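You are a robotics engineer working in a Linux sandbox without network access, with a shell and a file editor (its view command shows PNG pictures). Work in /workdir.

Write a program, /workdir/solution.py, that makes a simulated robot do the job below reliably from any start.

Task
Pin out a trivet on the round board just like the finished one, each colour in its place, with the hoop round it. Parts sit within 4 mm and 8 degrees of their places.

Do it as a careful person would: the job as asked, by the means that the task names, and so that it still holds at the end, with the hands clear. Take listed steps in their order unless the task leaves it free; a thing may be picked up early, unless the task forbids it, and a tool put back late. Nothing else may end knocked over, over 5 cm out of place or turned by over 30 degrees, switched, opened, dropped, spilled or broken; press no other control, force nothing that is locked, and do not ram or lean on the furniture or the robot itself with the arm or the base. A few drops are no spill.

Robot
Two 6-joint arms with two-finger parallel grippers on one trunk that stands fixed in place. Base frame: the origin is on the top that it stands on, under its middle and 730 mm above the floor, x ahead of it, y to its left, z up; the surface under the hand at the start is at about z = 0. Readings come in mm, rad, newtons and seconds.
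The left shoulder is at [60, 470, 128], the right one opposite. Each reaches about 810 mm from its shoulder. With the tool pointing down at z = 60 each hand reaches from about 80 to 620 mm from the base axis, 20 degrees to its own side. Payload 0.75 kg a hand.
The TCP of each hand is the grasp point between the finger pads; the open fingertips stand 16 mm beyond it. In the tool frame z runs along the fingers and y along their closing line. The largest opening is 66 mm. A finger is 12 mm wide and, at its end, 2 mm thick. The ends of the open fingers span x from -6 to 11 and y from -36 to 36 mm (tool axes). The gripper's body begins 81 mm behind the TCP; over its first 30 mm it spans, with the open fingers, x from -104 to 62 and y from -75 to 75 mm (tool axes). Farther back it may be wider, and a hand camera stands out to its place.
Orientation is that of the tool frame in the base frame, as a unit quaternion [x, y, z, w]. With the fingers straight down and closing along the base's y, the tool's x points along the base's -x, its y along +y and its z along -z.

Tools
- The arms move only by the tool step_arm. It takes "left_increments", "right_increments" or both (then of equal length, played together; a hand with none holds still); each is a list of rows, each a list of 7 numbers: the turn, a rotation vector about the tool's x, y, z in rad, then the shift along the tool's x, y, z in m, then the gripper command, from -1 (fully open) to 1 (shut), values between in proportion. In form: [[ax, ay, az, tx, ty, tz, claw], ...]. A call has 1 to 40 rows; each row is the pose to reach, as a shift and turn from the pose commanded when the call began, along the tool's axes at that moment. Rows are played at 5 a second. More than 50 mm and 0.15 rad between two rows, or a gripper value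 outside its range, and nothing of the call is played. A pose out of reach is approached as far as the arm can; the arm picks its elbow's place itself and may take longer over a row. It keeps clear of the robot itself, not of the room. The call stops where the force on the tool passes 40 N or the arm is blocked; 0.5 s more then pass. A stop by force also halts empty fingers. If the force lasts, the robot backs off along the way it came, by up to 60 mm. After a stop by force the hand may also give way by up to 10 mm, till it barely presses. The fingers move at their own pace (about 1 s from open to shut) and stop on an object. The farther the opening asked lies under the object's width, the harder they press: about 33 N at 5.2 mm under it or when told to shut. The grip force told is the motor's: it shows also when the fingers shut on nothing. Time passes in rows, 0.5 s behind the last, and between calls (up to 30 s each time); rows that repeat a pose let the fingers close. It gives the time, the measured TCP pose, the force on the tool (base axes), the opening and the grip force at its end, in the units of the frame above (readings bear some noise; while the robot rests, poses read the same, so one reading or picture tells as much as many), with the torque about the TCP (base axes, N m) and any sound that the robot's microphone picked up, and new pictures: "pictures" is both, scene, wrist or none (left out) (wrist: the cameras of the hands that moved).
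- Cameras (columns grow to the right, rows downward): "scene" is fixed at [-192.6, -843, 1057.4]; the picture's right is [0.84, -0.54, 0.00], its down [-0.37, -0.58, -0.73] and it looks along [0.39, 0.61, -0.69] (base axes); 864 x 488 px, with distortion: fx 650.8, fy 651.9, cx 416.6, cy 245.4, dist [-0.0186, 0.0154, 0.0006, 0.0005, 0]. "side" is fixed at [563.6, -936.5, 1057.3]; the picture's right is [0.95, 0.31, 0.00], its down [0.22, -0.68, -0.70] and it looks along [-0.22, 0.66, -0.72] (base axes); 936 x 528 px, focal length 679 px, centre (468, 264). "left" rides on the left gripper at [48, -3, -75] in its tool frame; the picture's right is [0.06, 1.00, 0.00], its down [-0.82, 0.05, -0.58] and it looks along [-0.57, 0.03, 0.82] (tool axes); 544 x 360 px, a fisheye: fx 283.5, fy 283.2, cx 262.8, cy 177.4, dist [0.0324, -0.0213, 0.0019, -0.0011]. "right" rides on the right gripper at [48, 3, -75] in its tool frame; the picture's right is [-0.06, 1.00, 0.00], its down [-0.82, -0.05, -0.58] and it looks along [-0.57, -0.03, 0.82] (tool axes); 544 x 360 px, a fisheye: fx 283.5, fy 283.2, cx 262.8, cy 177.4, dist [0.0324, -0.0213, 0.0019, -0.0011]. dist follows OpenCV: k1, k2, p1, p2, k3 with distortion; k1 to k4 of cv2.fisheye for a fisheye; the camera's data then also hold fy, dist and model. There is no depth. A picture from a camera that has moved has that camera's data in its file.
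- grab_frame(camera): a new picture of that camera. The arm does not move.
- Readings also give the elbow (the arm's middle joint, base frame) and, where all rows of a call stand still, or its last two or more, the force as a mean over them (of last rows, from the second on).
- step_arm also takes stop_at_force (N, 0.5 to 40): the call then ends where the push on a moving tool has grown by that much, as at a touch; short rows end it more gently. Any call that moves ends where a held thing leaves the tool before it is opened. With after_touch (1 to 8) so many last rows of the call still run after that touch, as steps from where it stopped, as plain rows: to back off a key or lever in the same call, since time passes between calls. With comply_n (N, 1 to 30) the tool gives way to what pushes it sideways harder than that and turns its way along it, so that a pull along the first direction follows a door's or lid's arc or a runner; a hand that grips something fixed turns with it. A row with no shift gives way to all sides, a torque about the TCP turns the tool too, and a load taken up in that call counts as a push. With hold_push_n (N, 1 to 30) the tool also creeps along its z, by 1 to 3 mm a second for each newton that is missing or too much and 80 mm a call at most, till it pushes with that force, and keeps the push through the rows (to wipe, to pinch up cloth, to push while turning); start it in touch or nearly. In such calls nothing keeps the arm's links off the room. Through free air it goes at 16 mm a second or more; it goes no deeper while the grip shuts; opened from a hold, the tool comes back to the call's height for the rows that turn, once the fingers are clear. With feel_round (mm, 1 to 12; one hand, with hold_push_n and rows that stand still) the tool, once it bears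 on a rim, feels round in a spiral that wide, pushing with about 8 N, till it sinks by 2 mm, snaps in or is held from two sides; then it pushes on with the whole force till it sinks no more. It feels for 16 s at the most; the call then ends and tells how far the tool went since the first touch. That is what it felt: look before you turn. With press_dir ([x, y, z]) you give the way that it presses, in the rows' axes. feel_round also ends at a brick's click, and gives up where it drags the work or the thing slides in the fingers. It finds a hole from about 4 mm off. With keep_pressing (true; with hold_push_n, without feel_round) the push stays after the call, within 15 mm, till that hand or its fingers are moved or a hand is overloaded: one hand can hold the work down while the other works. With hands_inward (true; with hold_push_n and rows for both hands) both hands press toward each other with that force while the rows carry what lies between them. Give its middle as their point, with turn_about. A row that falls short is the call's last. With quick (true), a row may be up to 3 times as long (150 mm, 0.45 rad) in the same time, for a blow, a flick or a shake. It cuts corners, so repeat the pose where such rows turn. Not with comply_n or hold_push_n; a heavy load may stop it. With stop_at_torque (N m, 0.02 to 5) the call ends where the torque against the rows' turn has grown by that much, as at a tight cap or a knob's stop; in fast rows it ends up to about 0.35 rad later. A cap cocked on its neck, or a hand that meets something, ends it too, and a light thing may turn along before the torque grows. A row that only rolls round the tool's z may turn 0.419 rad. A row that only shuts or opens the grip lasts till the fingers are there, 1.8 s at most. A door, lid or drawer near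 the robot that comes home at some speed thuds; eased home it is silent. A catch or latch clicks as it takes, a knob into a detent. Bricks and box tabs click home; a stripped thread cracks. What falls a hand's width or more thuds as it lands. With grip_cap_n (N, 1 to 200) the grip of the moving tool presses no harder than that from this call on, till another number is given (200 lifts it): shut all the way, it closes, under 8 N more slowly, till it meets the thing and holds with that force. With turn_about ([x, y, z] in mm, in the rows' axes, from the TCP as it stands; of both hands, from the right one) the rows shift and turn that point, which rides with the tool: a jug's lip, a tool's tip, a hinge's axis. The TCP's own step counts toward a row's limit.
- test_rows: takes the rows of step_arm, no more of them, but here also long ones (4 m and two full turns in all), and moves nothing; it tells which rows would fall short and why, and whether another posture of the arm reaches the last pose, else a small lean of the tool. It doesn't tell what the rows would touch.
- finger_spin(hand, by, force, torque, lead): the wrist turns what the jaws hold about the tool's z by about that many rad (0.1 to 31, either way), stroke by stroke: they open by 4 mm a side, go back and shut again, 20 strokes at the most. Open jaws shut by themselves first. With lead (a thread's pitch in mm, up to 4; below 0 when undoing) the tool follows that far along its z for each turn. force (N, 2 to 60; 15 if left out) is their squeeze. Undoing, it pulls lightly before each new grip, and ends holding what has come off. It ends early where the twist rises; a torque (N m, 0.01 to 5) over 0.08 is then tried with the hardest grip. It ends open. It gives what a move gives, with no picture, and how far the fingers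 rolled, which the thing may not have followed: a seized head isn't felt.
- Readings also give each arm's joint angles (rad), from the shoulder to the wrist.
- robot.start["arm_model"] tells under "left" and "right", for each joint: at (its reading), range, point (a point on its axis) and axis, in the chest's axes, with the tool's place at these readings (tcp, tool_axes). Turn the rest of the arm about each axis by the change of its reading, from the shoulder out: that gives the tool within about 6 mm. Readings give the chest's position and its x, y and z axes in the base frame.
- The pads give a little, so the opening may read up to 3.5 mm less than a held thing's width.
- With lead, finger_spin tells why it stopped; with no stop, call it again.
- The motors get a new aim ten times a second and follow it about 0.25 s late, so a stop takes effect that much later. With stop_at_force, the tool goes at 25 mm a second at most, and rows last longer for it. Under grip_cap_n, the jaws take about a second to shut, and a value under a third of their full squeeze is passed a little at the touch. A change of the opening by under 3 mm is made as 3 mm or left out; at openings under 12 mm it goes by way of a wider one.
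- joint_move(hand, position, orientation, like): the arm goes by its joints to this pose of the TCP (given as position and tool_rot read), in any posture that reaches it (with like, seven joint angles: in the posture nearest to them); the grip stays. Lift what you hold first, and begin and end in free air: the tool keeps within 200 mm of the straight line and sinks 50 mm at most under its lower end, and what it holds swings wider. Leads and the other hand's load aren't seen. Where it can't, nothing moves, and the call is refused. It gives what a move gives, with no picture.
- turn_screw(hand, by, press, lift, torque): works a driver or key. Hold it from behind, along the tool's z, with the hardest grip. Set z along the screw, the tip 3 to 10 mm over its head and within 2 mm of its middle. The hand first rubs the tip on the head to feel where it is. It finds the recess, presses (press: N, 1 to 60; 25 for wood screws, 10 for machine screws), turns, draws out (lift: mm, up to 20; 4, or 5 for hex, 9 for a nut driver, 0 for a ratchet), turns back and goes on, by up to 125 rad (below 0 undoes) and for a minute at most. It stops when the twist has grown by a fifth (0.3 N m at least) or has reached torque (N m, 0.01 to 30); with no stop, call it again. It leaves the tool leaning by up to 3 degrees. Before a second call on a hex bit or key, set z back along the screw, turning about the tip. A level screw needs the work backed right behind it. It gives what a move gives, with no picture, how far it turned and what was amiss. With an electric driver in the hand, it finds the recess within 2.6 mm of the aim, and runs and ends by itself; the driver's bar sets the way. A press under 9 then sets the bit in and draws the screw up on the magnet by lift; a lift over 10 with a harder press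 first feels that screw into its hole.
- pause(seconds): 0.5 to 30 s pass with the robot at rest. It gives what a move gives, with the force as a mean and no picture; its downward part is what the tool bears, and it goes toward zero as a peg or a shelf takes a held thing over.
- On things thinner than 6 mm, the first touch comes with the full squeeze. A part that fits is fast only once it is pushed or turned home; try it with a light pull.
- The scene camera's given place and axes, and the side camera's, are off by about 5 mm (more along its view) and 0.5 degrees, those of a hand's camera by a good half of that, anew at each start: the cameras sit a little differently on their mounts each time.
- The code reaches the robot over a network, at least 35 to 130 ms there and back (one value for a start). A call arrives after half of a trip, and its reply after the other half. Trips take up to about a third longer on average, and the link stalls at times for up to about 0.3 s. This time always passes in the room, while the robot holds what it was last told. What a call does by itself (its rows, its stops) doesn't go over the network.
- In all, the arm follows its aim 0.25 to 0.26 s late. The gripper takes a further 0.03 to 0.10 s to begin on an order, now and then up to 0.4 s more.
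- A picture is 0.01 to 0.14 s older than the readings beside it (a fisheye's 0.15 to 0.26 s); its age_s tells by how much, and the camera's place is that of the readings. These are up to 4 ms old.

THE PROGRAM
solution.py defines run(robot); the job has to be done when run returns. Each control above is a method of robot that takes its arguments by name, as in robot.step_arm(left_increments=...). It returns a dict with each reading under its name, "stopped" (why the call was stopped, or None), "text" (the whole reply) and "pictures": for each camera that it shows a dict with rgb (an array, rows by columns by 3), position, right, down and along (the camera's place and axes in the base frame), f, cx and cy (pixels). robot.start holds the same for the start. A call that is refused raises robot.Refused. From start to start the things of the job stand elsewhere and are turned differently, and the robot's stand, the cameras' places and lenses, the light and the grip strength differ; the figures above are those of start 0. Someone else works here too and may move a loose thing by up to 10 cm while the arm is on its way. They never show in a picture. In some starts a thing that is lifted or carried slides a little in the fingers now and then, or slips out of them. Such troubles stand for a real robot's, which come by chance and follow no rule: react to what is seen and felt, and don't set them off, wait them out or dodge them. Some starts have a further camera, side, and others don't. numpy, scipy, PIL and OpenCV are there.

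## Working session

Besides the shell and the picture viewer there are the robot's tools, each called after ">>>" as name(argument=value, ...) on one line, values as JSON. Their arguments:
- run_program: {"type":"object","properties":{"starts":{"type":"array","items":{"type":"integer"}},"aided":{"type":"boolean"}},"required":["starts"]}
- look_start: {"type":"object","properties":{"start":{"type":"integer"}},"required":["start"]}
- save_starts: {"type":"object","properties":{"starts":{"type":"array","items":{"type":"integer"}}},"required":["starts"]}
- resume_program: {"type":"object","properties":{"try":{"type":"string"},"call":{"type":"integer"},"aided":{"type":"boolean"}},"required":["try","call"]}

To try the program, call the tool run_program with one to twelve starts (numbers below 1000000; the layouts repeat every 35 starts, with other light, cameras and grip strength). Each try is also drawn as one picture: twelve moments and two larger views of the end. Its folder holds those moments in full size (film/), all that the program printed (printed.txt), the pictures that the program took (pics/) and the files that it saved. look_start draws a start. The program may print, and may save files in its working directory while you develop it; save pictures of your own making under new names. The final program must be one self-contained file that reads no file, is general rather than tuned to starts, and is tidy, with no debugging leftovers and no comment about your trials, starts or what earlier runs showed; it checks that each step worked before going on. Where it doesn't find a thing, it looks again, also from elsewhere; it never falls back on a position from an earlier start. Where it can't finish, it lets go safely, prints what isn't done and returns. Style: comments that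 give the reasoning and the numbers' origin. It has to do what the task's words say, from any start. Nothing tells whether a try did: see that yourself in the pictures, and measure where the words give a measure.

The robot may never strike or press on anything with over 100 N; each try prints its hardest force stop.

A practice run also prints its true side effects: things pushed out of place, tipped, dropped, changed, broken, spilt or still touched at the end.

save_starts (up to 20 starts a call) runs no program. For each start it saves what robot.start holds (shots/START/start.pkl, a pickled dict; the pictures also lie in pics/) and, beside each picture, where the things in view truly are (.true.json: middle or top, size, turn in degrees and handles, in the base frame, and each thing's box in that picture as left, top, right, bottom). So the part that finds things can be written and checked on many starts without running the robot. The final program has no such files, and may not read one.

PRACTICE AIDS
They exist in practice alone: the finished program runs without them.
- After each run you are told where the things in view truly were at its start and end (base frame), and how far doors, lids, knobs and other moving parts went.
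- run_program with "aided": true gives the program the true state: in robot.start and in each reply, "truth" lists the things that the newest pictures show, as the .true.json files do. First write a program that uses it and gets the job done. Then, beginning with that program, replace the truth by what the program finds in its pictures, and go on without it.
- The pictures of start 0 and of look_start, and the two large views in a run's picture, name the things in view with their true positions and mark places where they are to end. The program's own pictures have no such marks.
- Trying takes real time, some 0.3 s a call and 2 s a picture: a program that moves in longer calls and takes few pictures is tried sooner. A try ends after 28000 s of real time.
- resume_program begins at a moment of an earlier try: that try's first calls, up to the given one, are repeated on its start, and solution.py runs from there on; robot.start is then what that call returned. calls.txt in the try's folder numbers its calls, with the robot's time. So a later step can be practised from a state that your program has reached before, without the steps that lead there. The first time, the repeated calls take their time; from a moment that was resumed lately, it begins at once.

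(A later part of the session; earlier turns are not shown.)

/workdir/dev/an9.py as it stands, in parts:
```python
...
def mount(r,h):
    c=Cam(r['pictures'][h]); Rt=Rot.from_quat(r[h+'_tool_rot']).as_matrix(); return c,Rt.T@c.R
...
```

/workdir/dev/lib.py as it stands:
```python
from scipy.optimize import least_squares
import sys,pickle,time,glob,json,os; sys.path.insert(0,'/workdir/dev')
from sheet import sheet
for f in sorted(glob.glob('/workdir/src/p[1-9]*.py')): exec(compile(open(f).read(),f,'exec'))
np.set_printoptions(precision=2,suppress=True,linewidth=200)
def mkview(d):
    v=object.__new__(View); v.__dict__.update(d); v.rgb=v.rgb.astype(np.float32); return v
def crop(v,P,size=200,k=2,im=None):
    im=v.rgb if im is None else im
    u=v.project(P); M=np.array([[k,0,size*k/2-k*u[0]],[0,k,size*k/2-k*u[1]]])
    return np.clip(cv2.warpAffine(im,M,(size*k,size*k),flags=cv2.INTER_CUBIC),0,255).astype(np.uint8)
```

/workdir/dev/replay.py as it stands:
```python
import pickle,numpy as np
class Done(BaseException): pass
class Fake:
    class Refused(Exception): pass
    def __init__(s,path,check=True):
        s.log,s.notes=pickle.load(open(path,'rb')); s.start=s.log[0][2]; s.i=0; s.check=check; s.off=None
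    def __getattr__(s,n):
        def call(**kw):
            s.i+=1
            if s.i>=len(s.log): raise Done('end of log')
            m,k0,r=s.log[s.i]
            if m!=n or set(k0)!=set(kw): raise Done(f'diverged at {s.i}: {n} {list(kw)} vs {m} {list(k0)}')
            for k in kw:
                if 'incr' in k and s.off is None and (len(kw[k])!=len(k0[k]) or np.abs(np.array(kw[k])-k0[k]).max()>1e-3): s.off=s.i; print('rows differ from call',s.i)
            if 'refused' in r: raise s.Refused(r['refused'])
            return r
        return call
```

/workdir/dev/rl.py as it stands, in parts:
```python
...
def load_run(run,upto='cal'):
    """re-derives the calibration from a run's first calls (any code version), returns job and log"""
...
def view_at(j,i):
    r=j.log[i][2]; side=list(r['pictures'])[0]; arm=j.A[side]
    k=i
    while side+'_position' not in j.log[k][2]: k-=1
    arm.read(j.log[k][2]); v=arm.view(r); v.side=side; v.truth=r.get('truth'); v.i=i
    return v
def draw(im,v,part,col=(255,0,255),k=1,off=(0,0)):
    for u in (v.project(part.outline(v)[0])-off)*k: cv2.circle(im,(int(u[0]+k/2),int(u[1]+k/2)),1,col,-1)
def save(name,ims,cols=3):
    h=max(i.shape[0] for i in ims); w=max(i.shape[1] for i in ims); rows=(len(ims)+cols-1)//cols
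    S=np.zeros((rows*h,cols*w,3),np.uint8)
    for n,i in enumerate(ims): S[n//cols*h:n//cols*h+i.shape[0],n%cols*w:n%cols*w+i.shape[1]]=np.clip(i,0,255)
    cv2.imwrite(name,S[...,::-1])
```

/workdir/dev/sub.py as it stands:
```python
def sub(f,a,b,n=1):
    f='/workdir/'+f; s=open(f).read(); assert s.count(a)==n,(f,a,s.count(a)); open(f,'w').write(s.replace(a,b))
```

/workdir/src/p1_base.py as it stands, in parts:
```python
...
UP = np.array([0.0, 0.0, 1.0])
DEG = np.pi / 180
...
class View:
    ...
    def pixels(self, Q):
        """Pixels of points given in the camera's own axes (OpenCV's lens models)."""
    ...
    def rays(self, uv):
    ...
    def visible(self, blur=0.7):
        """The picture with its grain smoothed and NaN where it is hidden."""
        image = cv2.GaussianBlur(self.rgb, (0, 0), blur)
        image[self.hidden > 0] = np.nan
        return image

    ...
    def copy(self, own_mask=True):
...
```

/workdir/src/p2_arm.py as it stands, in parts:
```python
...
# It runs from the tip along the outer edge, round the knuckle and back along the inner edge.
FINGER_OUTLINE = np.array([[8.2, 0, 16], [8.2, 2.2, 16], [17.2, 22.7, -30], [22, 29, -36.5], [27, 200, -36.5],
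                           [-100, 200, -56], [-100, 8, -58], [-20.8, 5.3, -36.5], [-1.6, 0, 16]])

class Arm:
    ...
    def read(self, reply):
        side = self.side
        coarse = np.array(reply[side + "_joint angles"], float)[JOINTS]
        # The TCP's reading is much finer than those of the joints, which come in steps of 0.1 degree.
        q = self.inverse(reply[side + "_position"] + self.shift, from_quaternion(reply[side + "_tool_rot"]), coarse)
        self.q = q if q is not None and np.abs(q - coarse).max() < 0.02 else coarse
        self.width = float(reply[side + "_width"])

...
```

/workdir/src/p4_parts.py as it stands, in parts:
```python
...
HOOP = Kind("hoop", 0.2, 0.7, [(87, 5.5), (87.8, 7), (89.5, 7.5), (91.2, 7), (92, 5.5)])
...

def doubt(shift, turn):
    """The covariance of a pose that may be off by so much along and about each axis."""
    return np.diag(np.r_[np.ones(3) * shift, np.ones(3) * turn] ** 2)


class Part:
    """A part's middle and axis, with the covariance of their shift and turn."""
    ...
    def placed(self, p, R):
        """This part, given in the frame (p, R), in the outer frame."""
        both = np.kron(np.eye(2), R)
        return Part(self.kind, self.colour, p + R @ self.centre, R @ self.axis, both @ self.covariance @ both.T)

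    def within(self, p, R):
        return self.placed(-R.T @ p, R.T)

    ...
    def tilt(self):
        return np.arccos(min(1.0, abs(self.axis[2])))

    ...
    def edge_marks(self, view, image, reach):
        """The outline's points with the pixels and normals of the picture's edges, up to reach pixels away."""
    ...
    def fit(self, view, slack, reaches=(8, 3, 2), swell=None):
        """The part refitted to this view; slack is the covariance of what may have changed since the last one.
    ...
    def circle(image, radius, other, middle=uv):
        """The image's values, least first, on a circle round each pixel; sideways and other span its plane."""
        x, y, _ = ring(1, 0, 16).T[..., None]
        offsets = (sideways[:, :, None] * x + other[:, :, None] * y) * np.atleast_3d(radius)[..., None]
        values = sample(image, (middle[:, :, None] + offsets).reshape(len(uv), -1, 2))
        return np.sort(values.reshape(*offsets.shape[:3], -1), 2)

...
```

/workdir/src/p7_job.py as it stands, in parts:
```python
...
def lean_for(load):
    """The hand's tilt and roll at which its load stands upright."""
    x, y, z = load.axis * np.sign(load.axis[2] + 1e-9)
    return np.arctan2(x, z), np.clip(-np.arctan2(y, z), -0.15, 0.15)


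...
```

```bash
cd /workdir; cat > dev/k9.py <<'E'
exec(open('/workdir/dev/rl.py').read())
j=load_run('010_start20'); ims=[]; off=j.board.centre-[280,40,18]
for i in (907,912,914,921,947,949,963,965,976):
    v=view_at(j,i); t=[x for x in v.truth if 'striped border' in x['name']][0]
    p=Part(HOOP,None,t['centre']+off-[0,0,.5]); h=p.within(*v.tool)
    print(i,t,h.centre,np.array(lean_for(h))/DEG)
    im=v.rgb.copy(); im[v.hidden>0]*=[1,.6,.6]; draw(im,v,p); ims.append(im)
save('pics/k9.png',ims,3)
E
python dev/k9.py
```

```text
907 {'name': 'striped border hoop', 'centre': [400.0, -287.0, 8.0], 'size': [184.0, 184.0, 15.0], 'yaw': -14.0, 'tilt': 0, 'foot_top_z': [0.0, 15.0]} [ 1.21 91.91 36.85] [2.98 0.17]
912 {'name': 'striped border hoop', 'centre': [398.0, -288.0, 8.0], 'size': [184.0, 184.0, 15.0], 'yaw': -13.0, 'tilt': 0, 'foot_top_z': [0.0, 15.0]} [ 0.68 89.73 11.49] [-0.71  0.05]
914 {'name': 'striped border hoop', 'centre': [279.0, 37.0, 55.0], 'size': [184.0, 184.0, 15.0], 'yaw': -15.0, 'tilt': 1, 'foot_top_z': [46.0, 65.0]} [ 4.64 89.68 12.89] [-0.83 -0.94]
921 {'name': 'striped border hoop', 'centre': [277.0, 40.0, 61.0], 'size': [184.0, 184.0, 15.0], 'yaw': -15.0, 'tilt': 4, 'foot_top_z': [46.0, 75.0]} [ 4.09 89.23 12.91] [-4.55  1.78]
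947 {'name': 'striped border hoop', 'centre': [77.0, 162.0, 8.0], 'size': [184.0, 184.0, 15.0], 'yaw': 37.0, 'tilt': 0, 'foot_top_z': [0.0, 15.0]} [ 1.36 89.55 13.7 ] [-0.42  0.29]
949 {'name': 'striped border hoop', 'centre': [279.0, 41.0, 59.0], 'size': [184.0, 184.0, 15.0], 'yaw': 77.0, 'tilt': 4, 'foot_top_z': [43.0, 76.0]} [ 2.24 89.39 13.98] [-4.47  0.46]
963 {'name': 'striped border hoop', 'centre': [82.0, 161.0, 8.0], 'size': [184.0, 184.0, 15.0], 'yaw': 44.0, 'tilt': 0, 'foot_top_z': [0.0, 16.0]} [ 1.31 90.17 15.65] [0.03 0.13]
965 {'name': 'striped border hoop', 'centre': [279.0, 39.0, 59.0], 'size': [184.0, 184.0, 15.0], 'yaw': 41.0, 'tilt': 4, 'foot_top_z': [43.0, 75.0]} [ 2.45 90.1  15.66] [-3.46 -0.59]
976 {'name': 'striped border hoop', 'centre': [280.0, 42.0, 31.0], 'size': [184.0, 184.0, 15.0], 'yaw': 40.0, 'tilt': 4, 'foot_top_z': [16.0, 47.0]} [ 2.95 89.98 16.27] [-3.57 -0.83]
```

View /workdir/pics/k9.png

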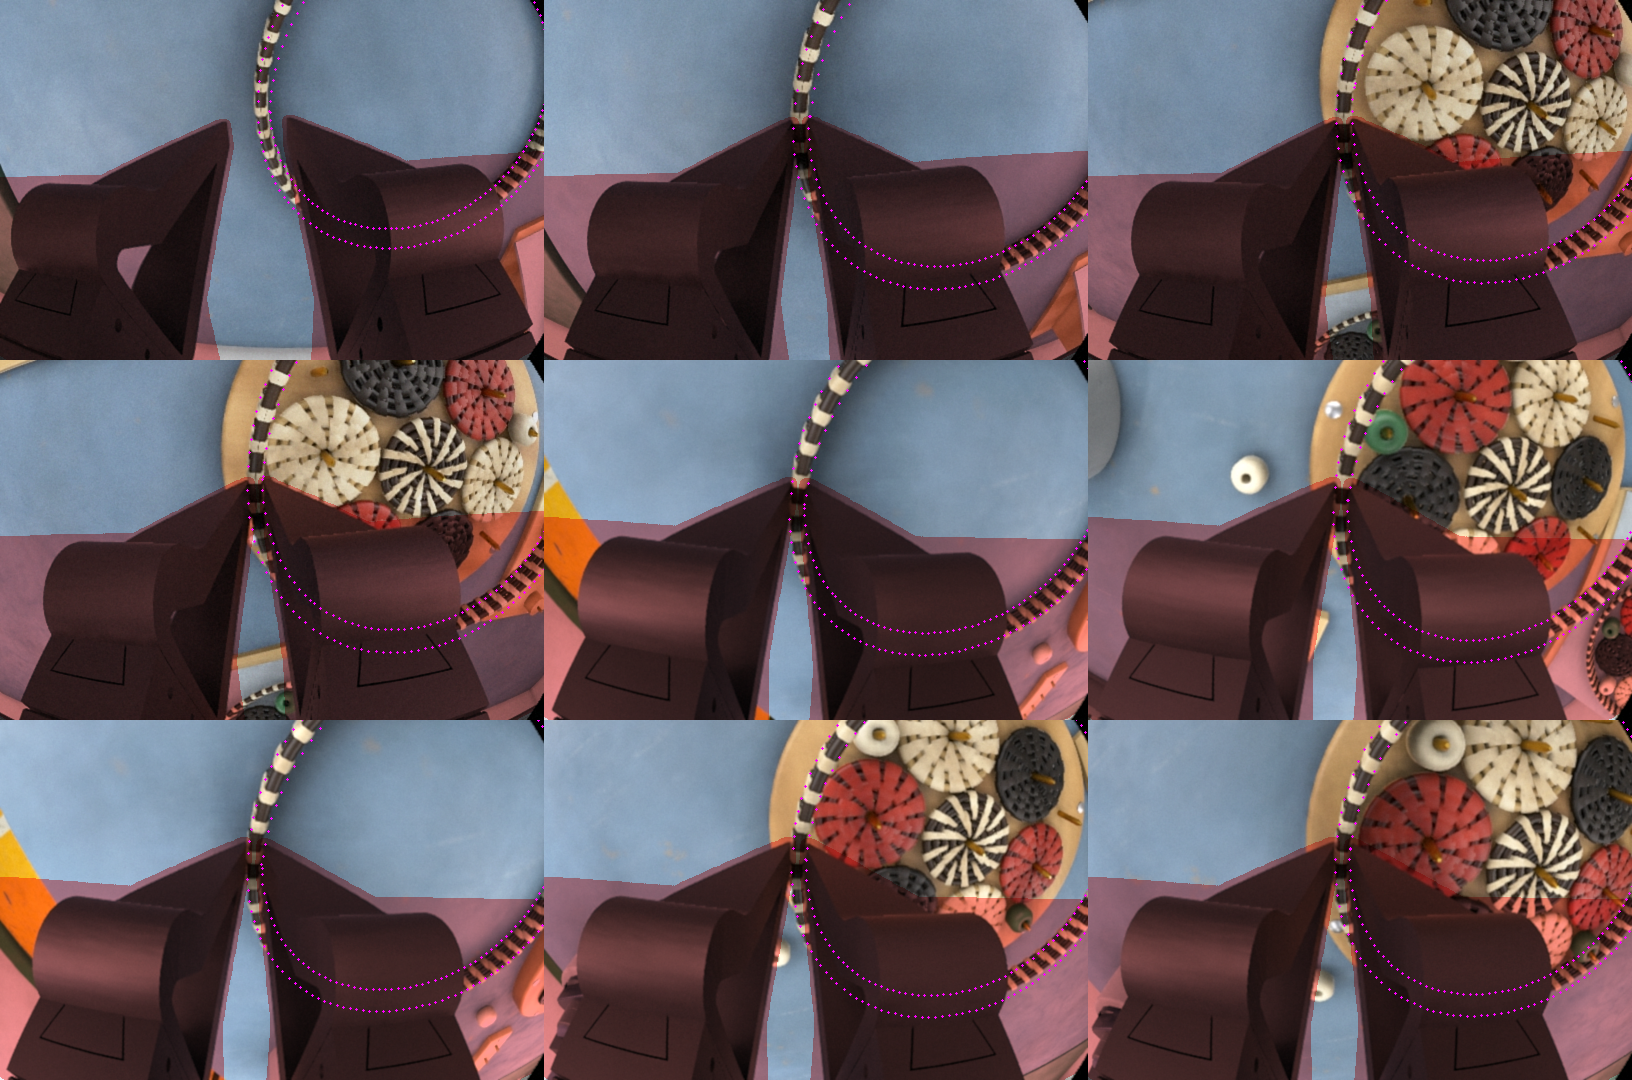

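```bash
cd /workdir; cat > dev/k10.py <<'E'
exec(open('/workdir/dev/rl.py').read())
j=load_run('010_start20'); ims=[]
O=np.array(eval(sys.argv[1])) if len(sys.argv)>1 else FINGER_OUTLINE
for i in (912,907,718,717,947,963):
    v=view_at(j,i); arm=j.A[v.side]; im=cv2.resize((np.clip(v.rgb,0,255)/255)**.6*255,None,fx=1.5,fy=1.5,interpolation=cv2.INTER_CUBIC)
    share=np.linspace(0,1,24)[:,None,None]
    o=(O*(1-share)+np.roll(O,-1,0)*share).transpose(1,0,2).reshape(-1,3)
    for s in(-1,1):
        f=(o+[0,arm.width/2,0])*[1,s,1]; u=v.pixels((f-arm.mount[0])@arm.mount[1])*1.5+.25
        cv2.polylines(im,[u.round().astype(np.int32)],True,(255,0,255),1)
    print(i,v.side,arm.width); ims.append(im)
save('pics/k10.png',ims,2)
v=view_at(j,912); arm=j.A['right']; v.p,v.R=arm.mount
for uv in [(365,168),(420,166),(445,172),(456,190),(461,255),(480,275),(505,322),(540,345)]:
    d=v.rays(np.array(uv,float)); print(uv,[(v.p+d*(z-v.p[2])/d[2]-[0,arm.width/2,0]).round(1).tolist() for z in(-36.5,-45,-56)])
E
python dev/k10.py
```

```text
912 right 4.3
907 right 21.6
718 left 29.9
717 left 65.9
947 left 4.0
963 left 4.7
(365, 168) [[21.2, 19.4, -36.5], [26.9, 16.0, -45.0], [34.3, 11.6, -56.0]]
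(420, 166) [[21.1, 30.7, -36.5], [26.8, 24.9, -45.0], [34.2, 17.4, -56.0]]
(445, 172) [[19.4, 37.2, -36.5], [25.5, 30.0, -45.0], [33.4, 20.8, -56.0]]
(456, 190) [[14.6, 41.9, -36.5], [21.7, 33.8, -45.0], [30.9, 23.2, -56.0]]
(461, 255) [[-9.1, 54.5, -36.5], [2.9, 43.7, -45.0], [18.5, 29.8, -56.0]]
(480, 275) [[-23.0, 70.2, -36.5], [-8.0, 56.1, -45.0], [11.4, 37.9, -56.0]]
(505, 322) [[-86.9, 131.6, -36.5], [-58.5, 104.7, -45.0], [-21.8, 69.9, -56.0]]
(540, 345) [[-289.6, 374.2, -36.5], [-218.8, 296.4, -45.0], [-127.1, 195.8, -56.0]]
```

View /workdir/pics/k10.png

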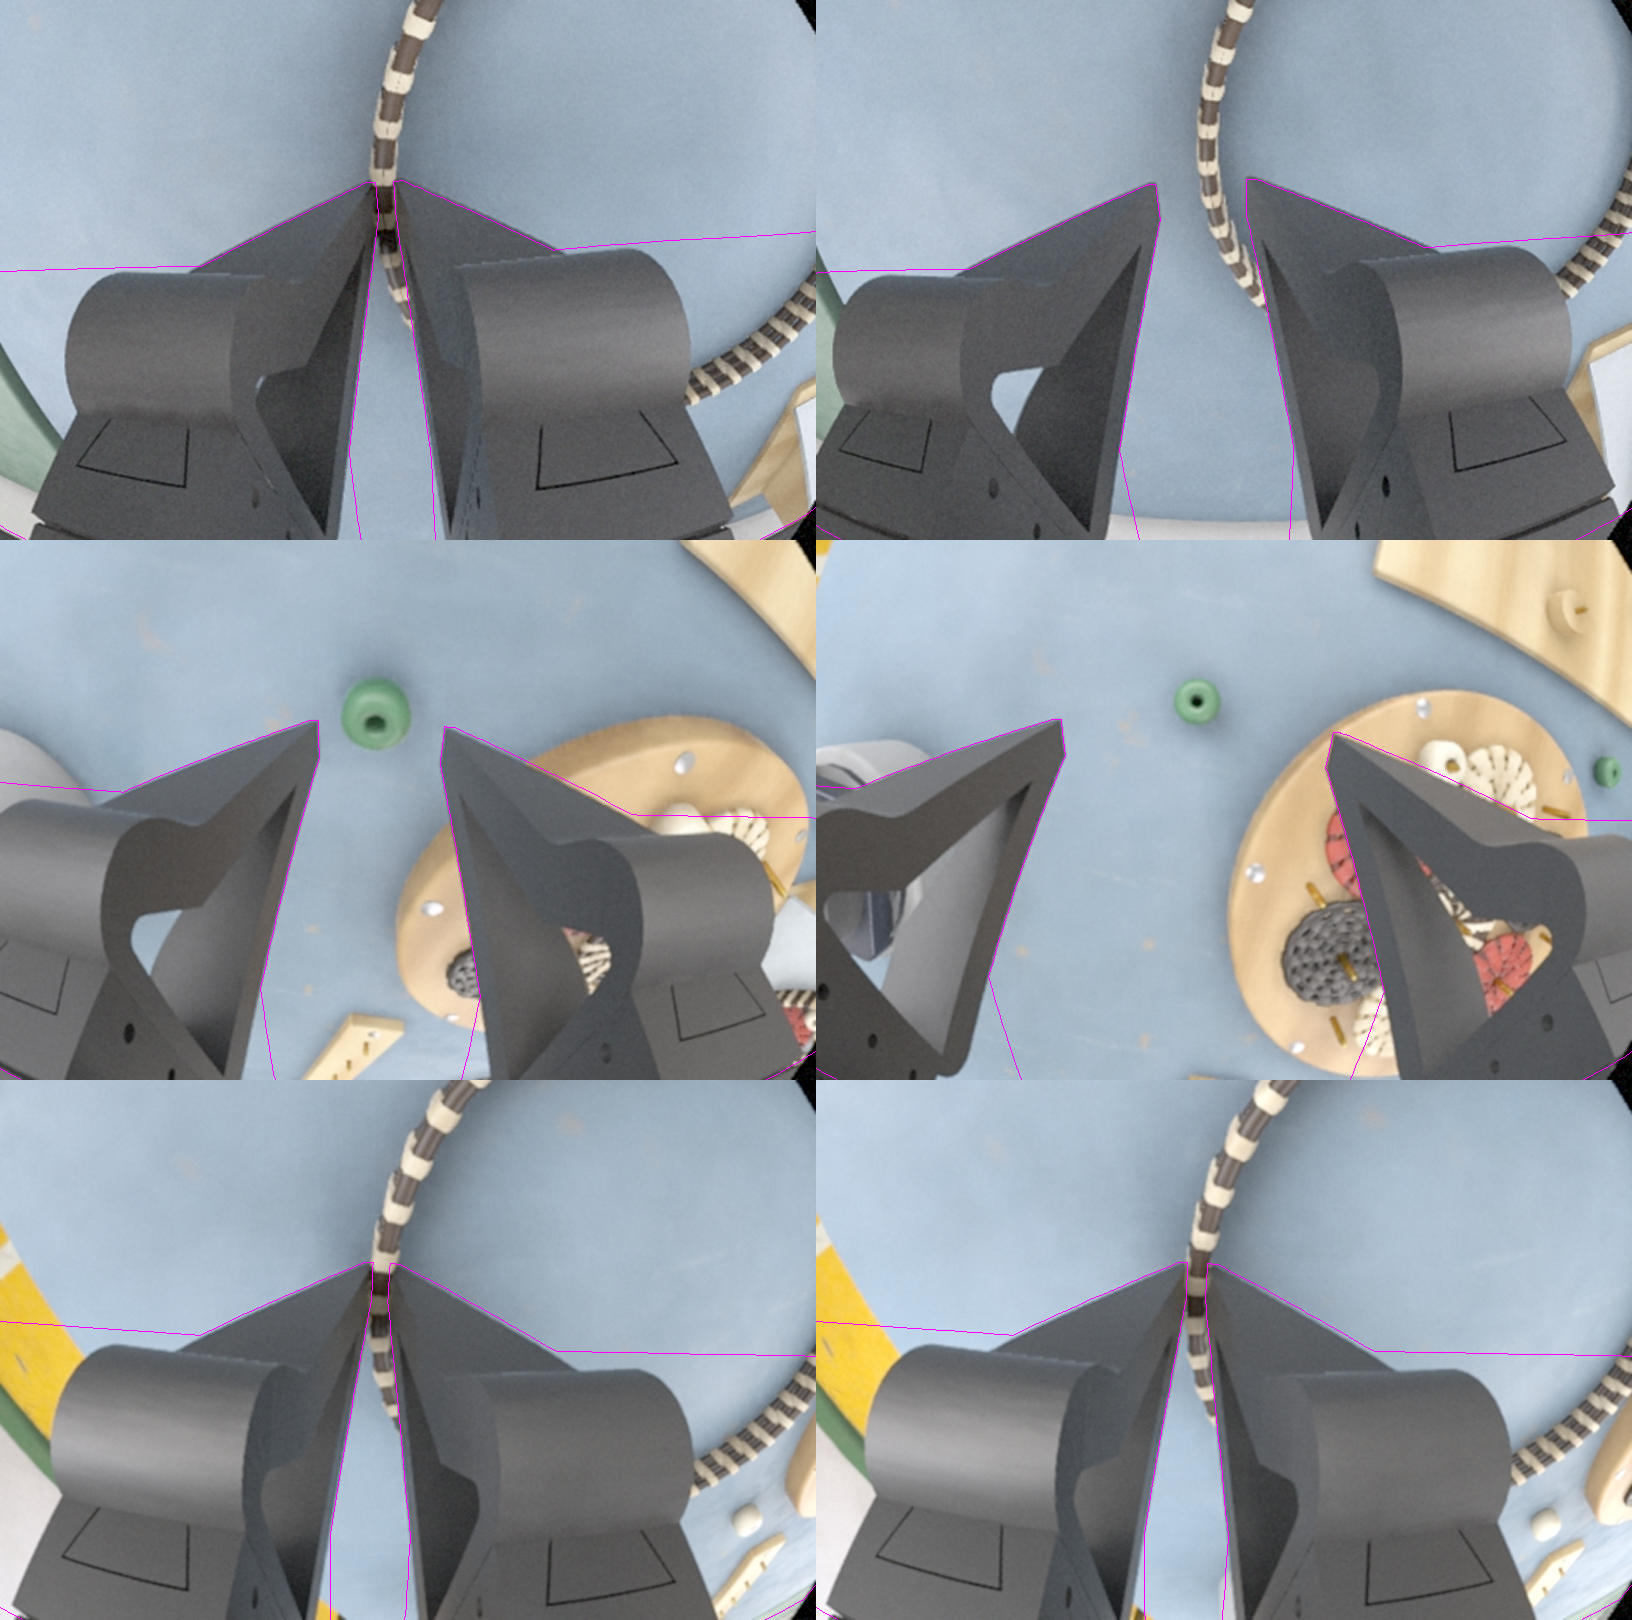

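```bash
cd /workdir; python - <<'E'
exec(open('dev/sub.py').read())
sub('src/p2_arm.py','''FINGER_OUTLINE = np.array([[8.2, 0, 16], [8.2, 2.2, 16], [17.2, 22.7, -30], [22, 29, -36.5], [27, 200, -36.5],
                           [-100, 200, -56], [-100, 8, -58], [-20.8, 5.3, -36.5], [-1.6, 0, 16]])''','''FINGER_OUTLINE = np.array([[8.2, 0, 16], [8.2, 2.2, 16], [17.2, 22.7, -30], [28, 26, -45], [26.5, 32, -45],
                           [22.5, 36.5, -45], [3, 46.5, -45], [-15, 74, -56], [-100, 200, -56], [-100, 8, -58],
                           [-20.8, 5.3, -36.5], [-1.6, 0, 16]])''')
sub('src/p4_parts.py','''def doubt(shift, turn):
    """The covariance of a pose that may be off by so much along and about each axis."""
    return np.diag(np.r_[np.ones(3) * shift, np.ones(3) * turn] ** 2)
''','''def doubt(shift, turn, lever=(0, 0, 0)):
    """The covariance of a pose that may be off by so much along and about each axis; it lies at lever from the pivot."""
    root = np.diag(np.r_[np.ones(3) * shift, np.ones(3) * turn])
    root[:3, 3:] = np.cross(root[3:, 3:], lever).T
    return root @ root.T
''')
E
cat > dev/k11.py <<'E'
exec(open('/workdir/dev/rl.py').read())
j=load_run('010_start20'); ims=[]; off=j.board.centre-[280,40,18]
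for seq in ((912,914,915,921,925,927,929),(947,949,950),(963,965,972,976)):
    load=None
    for i in seq:
        v=view_at(j,i); t=[x for x in v.truth if 'striped border' in x['name']][0]
        h=Part(HOOP,None,t['centre']+off-[0,0,.5]).within(*v.tool); tool=v.tool; v.p,v.R=j.A[v.side].mount
        lever=[0,89.5,0]
        if load is None: load=Part(HOOP,None,[3,89.5,h.centre[2]+1],UP,doubt([1,.7,1.2],[.015,.03,.02],lever)); load.swell=None; slack=doubt(0,0)
        else: slack=doubt([.5,.2,1.5],[.01,.04,.01],lever)
        f=load.fit(v,slack,(14,6,3,2),load.swell); w=f.placed(*tool)
        print(i,f.centre,np.array(lean_for(f))/DEG,f'm{f.match:.2f} s{f.seen:.2f} sw{f.swell:.1f} t{w.tilt()/DEG:.1f}','true',h.centre,t['tilt'],'sd',np.sqrt(np.diag(f.covariance))*[1,1,1,57,57,57]); load=f
        im=v.rgb.copy(); im[v.hidden>0]*=[1,.6,.6]; draw(im,v,f)
        for u in f.edge_marks(v,v.visible(),3)[1]: cv2.circle(im,(int(u[0]+.5),int(u[1]+.5)),1,(0,255,0),-1)
        if i in(912,921,949,976): ims.append(cv2.resize(im[:,220:],None,fx=2,fy=2))
save('pics/k9.png',ims,2)
E
python dev/k11.py
```

```text
912 [ 5.05 89.33 11.76] [-0.03 -0.27] m0.73 s0.17 sw-0.0 t0.8 true [ 0.68 89.73 11.49] 0 sd [0.55 0.15 0.66 0.36 0.58 0.61]
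914 [ 5.15 89.25 11.81] [ 0.1  -0.35] m0.63 s0.17 sw-0.1 t1.1 true [ 4.64 89.68 12.89] 1 sd [0.56 0.15 0.77 0.4  0.63 0.67]
915 [ 5.   89.25 11.92] [-0.05 -0.21] m0.66 s0.17 sw-0.1 t4.9 true [ 4.3  89.71 12.65] 4 sd [0.58 0.15 0.81 0.42 0.63 0.73]
921 [ 5.15 89.26 12.07] [-0.13 -0.23] m0.68 s0.17 sw-0.1 t4.9 true [ 4.09 89.23 12.91] 4 sd [0.57 0.15 0.8  0.42 0.62 0.78]
925 [ 4.93 89.17 12.59] [-0.45 -0.12] m0.67 s0.17 sw-0.2 t4.5 true [ 4.17 90.04 12.77] 4 sd [0.55 0.15 0.84 0.43 0.64 0.83]
927 [ 5.01 89.23 12.13] [-0.17 -0.18] m0.68 s0.17 sw-0.2 t10.7 true [ 4.05 89.46 12.91] 10 sd [0.58 0.15 0.82 0.43 0.61 0.87]
929 [ 5.14 89.21 11.76] [ 0.22 -0.24] m0.65 s0.17 sw-0.1 t8.8 true [ 7.57 88.28 12.57] 9 sd [0.57 0.15 0.8  0.41 0.65 0.91]
947 [ 1.56 89.43 13.19] [-0.59 -0.33] m0.73 s0.21 sw-0.3 t0.6 true [ 1.36 89.55 13.7 ] 0 sd [0.5  0.13 0.57 0.34 0.43 0.6 ]
949 [ 1.67 89.34 13.18] [-0.73 -0.42] m0.72 s0.21 sw-0.3 t3.8 true [ 2.24 89.39 13.98] 4 sd [0.5  0.12 0.63 0.36 0.44 0.67]
950 [ 1.76 89.38 13.04] [-0.47 -0.34] m0.69 s0.21 sw-0.4 t7.5 true [ 1.14 89.42 13.59] 7 sd [0.51 0.11 0.65 0.37 0.45 0.73]
963 [ 1.36 89.5  15.43] [-0.19 -0.52] m0.65 s0.21 sw-0.2 t0.7 true [ 1.31 90.17 15.65] 0 sd [0.48 0.13 0.54 0.33 0.46 0.6 ]
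965 [ 1.35 89.44 15.56] [-0.53 -0.54] m0.69 s0.22 sw-0.3 t2.9 true [ 2.45 90.1  15.66] 4 sd [0.48 0.11 0.61 0.36 0.46 0.66]
972 [ 1.3  89.42 15.51] [-0.33 -0.56] m0.70 s0.21 sw-0.4 t2.8 true [ 3.   90.15 15.43] 3 sd [0.5  0.11 0.63 0.37 0.44 0.72]
976 [ 0.37 89.45 17.47] [-2.28 -0.5 ] m0.62 s0.23 sw-0.2 t1.3 true [ 2.95 89.98 16.27] 4 sd [0.41 0.12 0.46 0.38 0.36 0.76]
```

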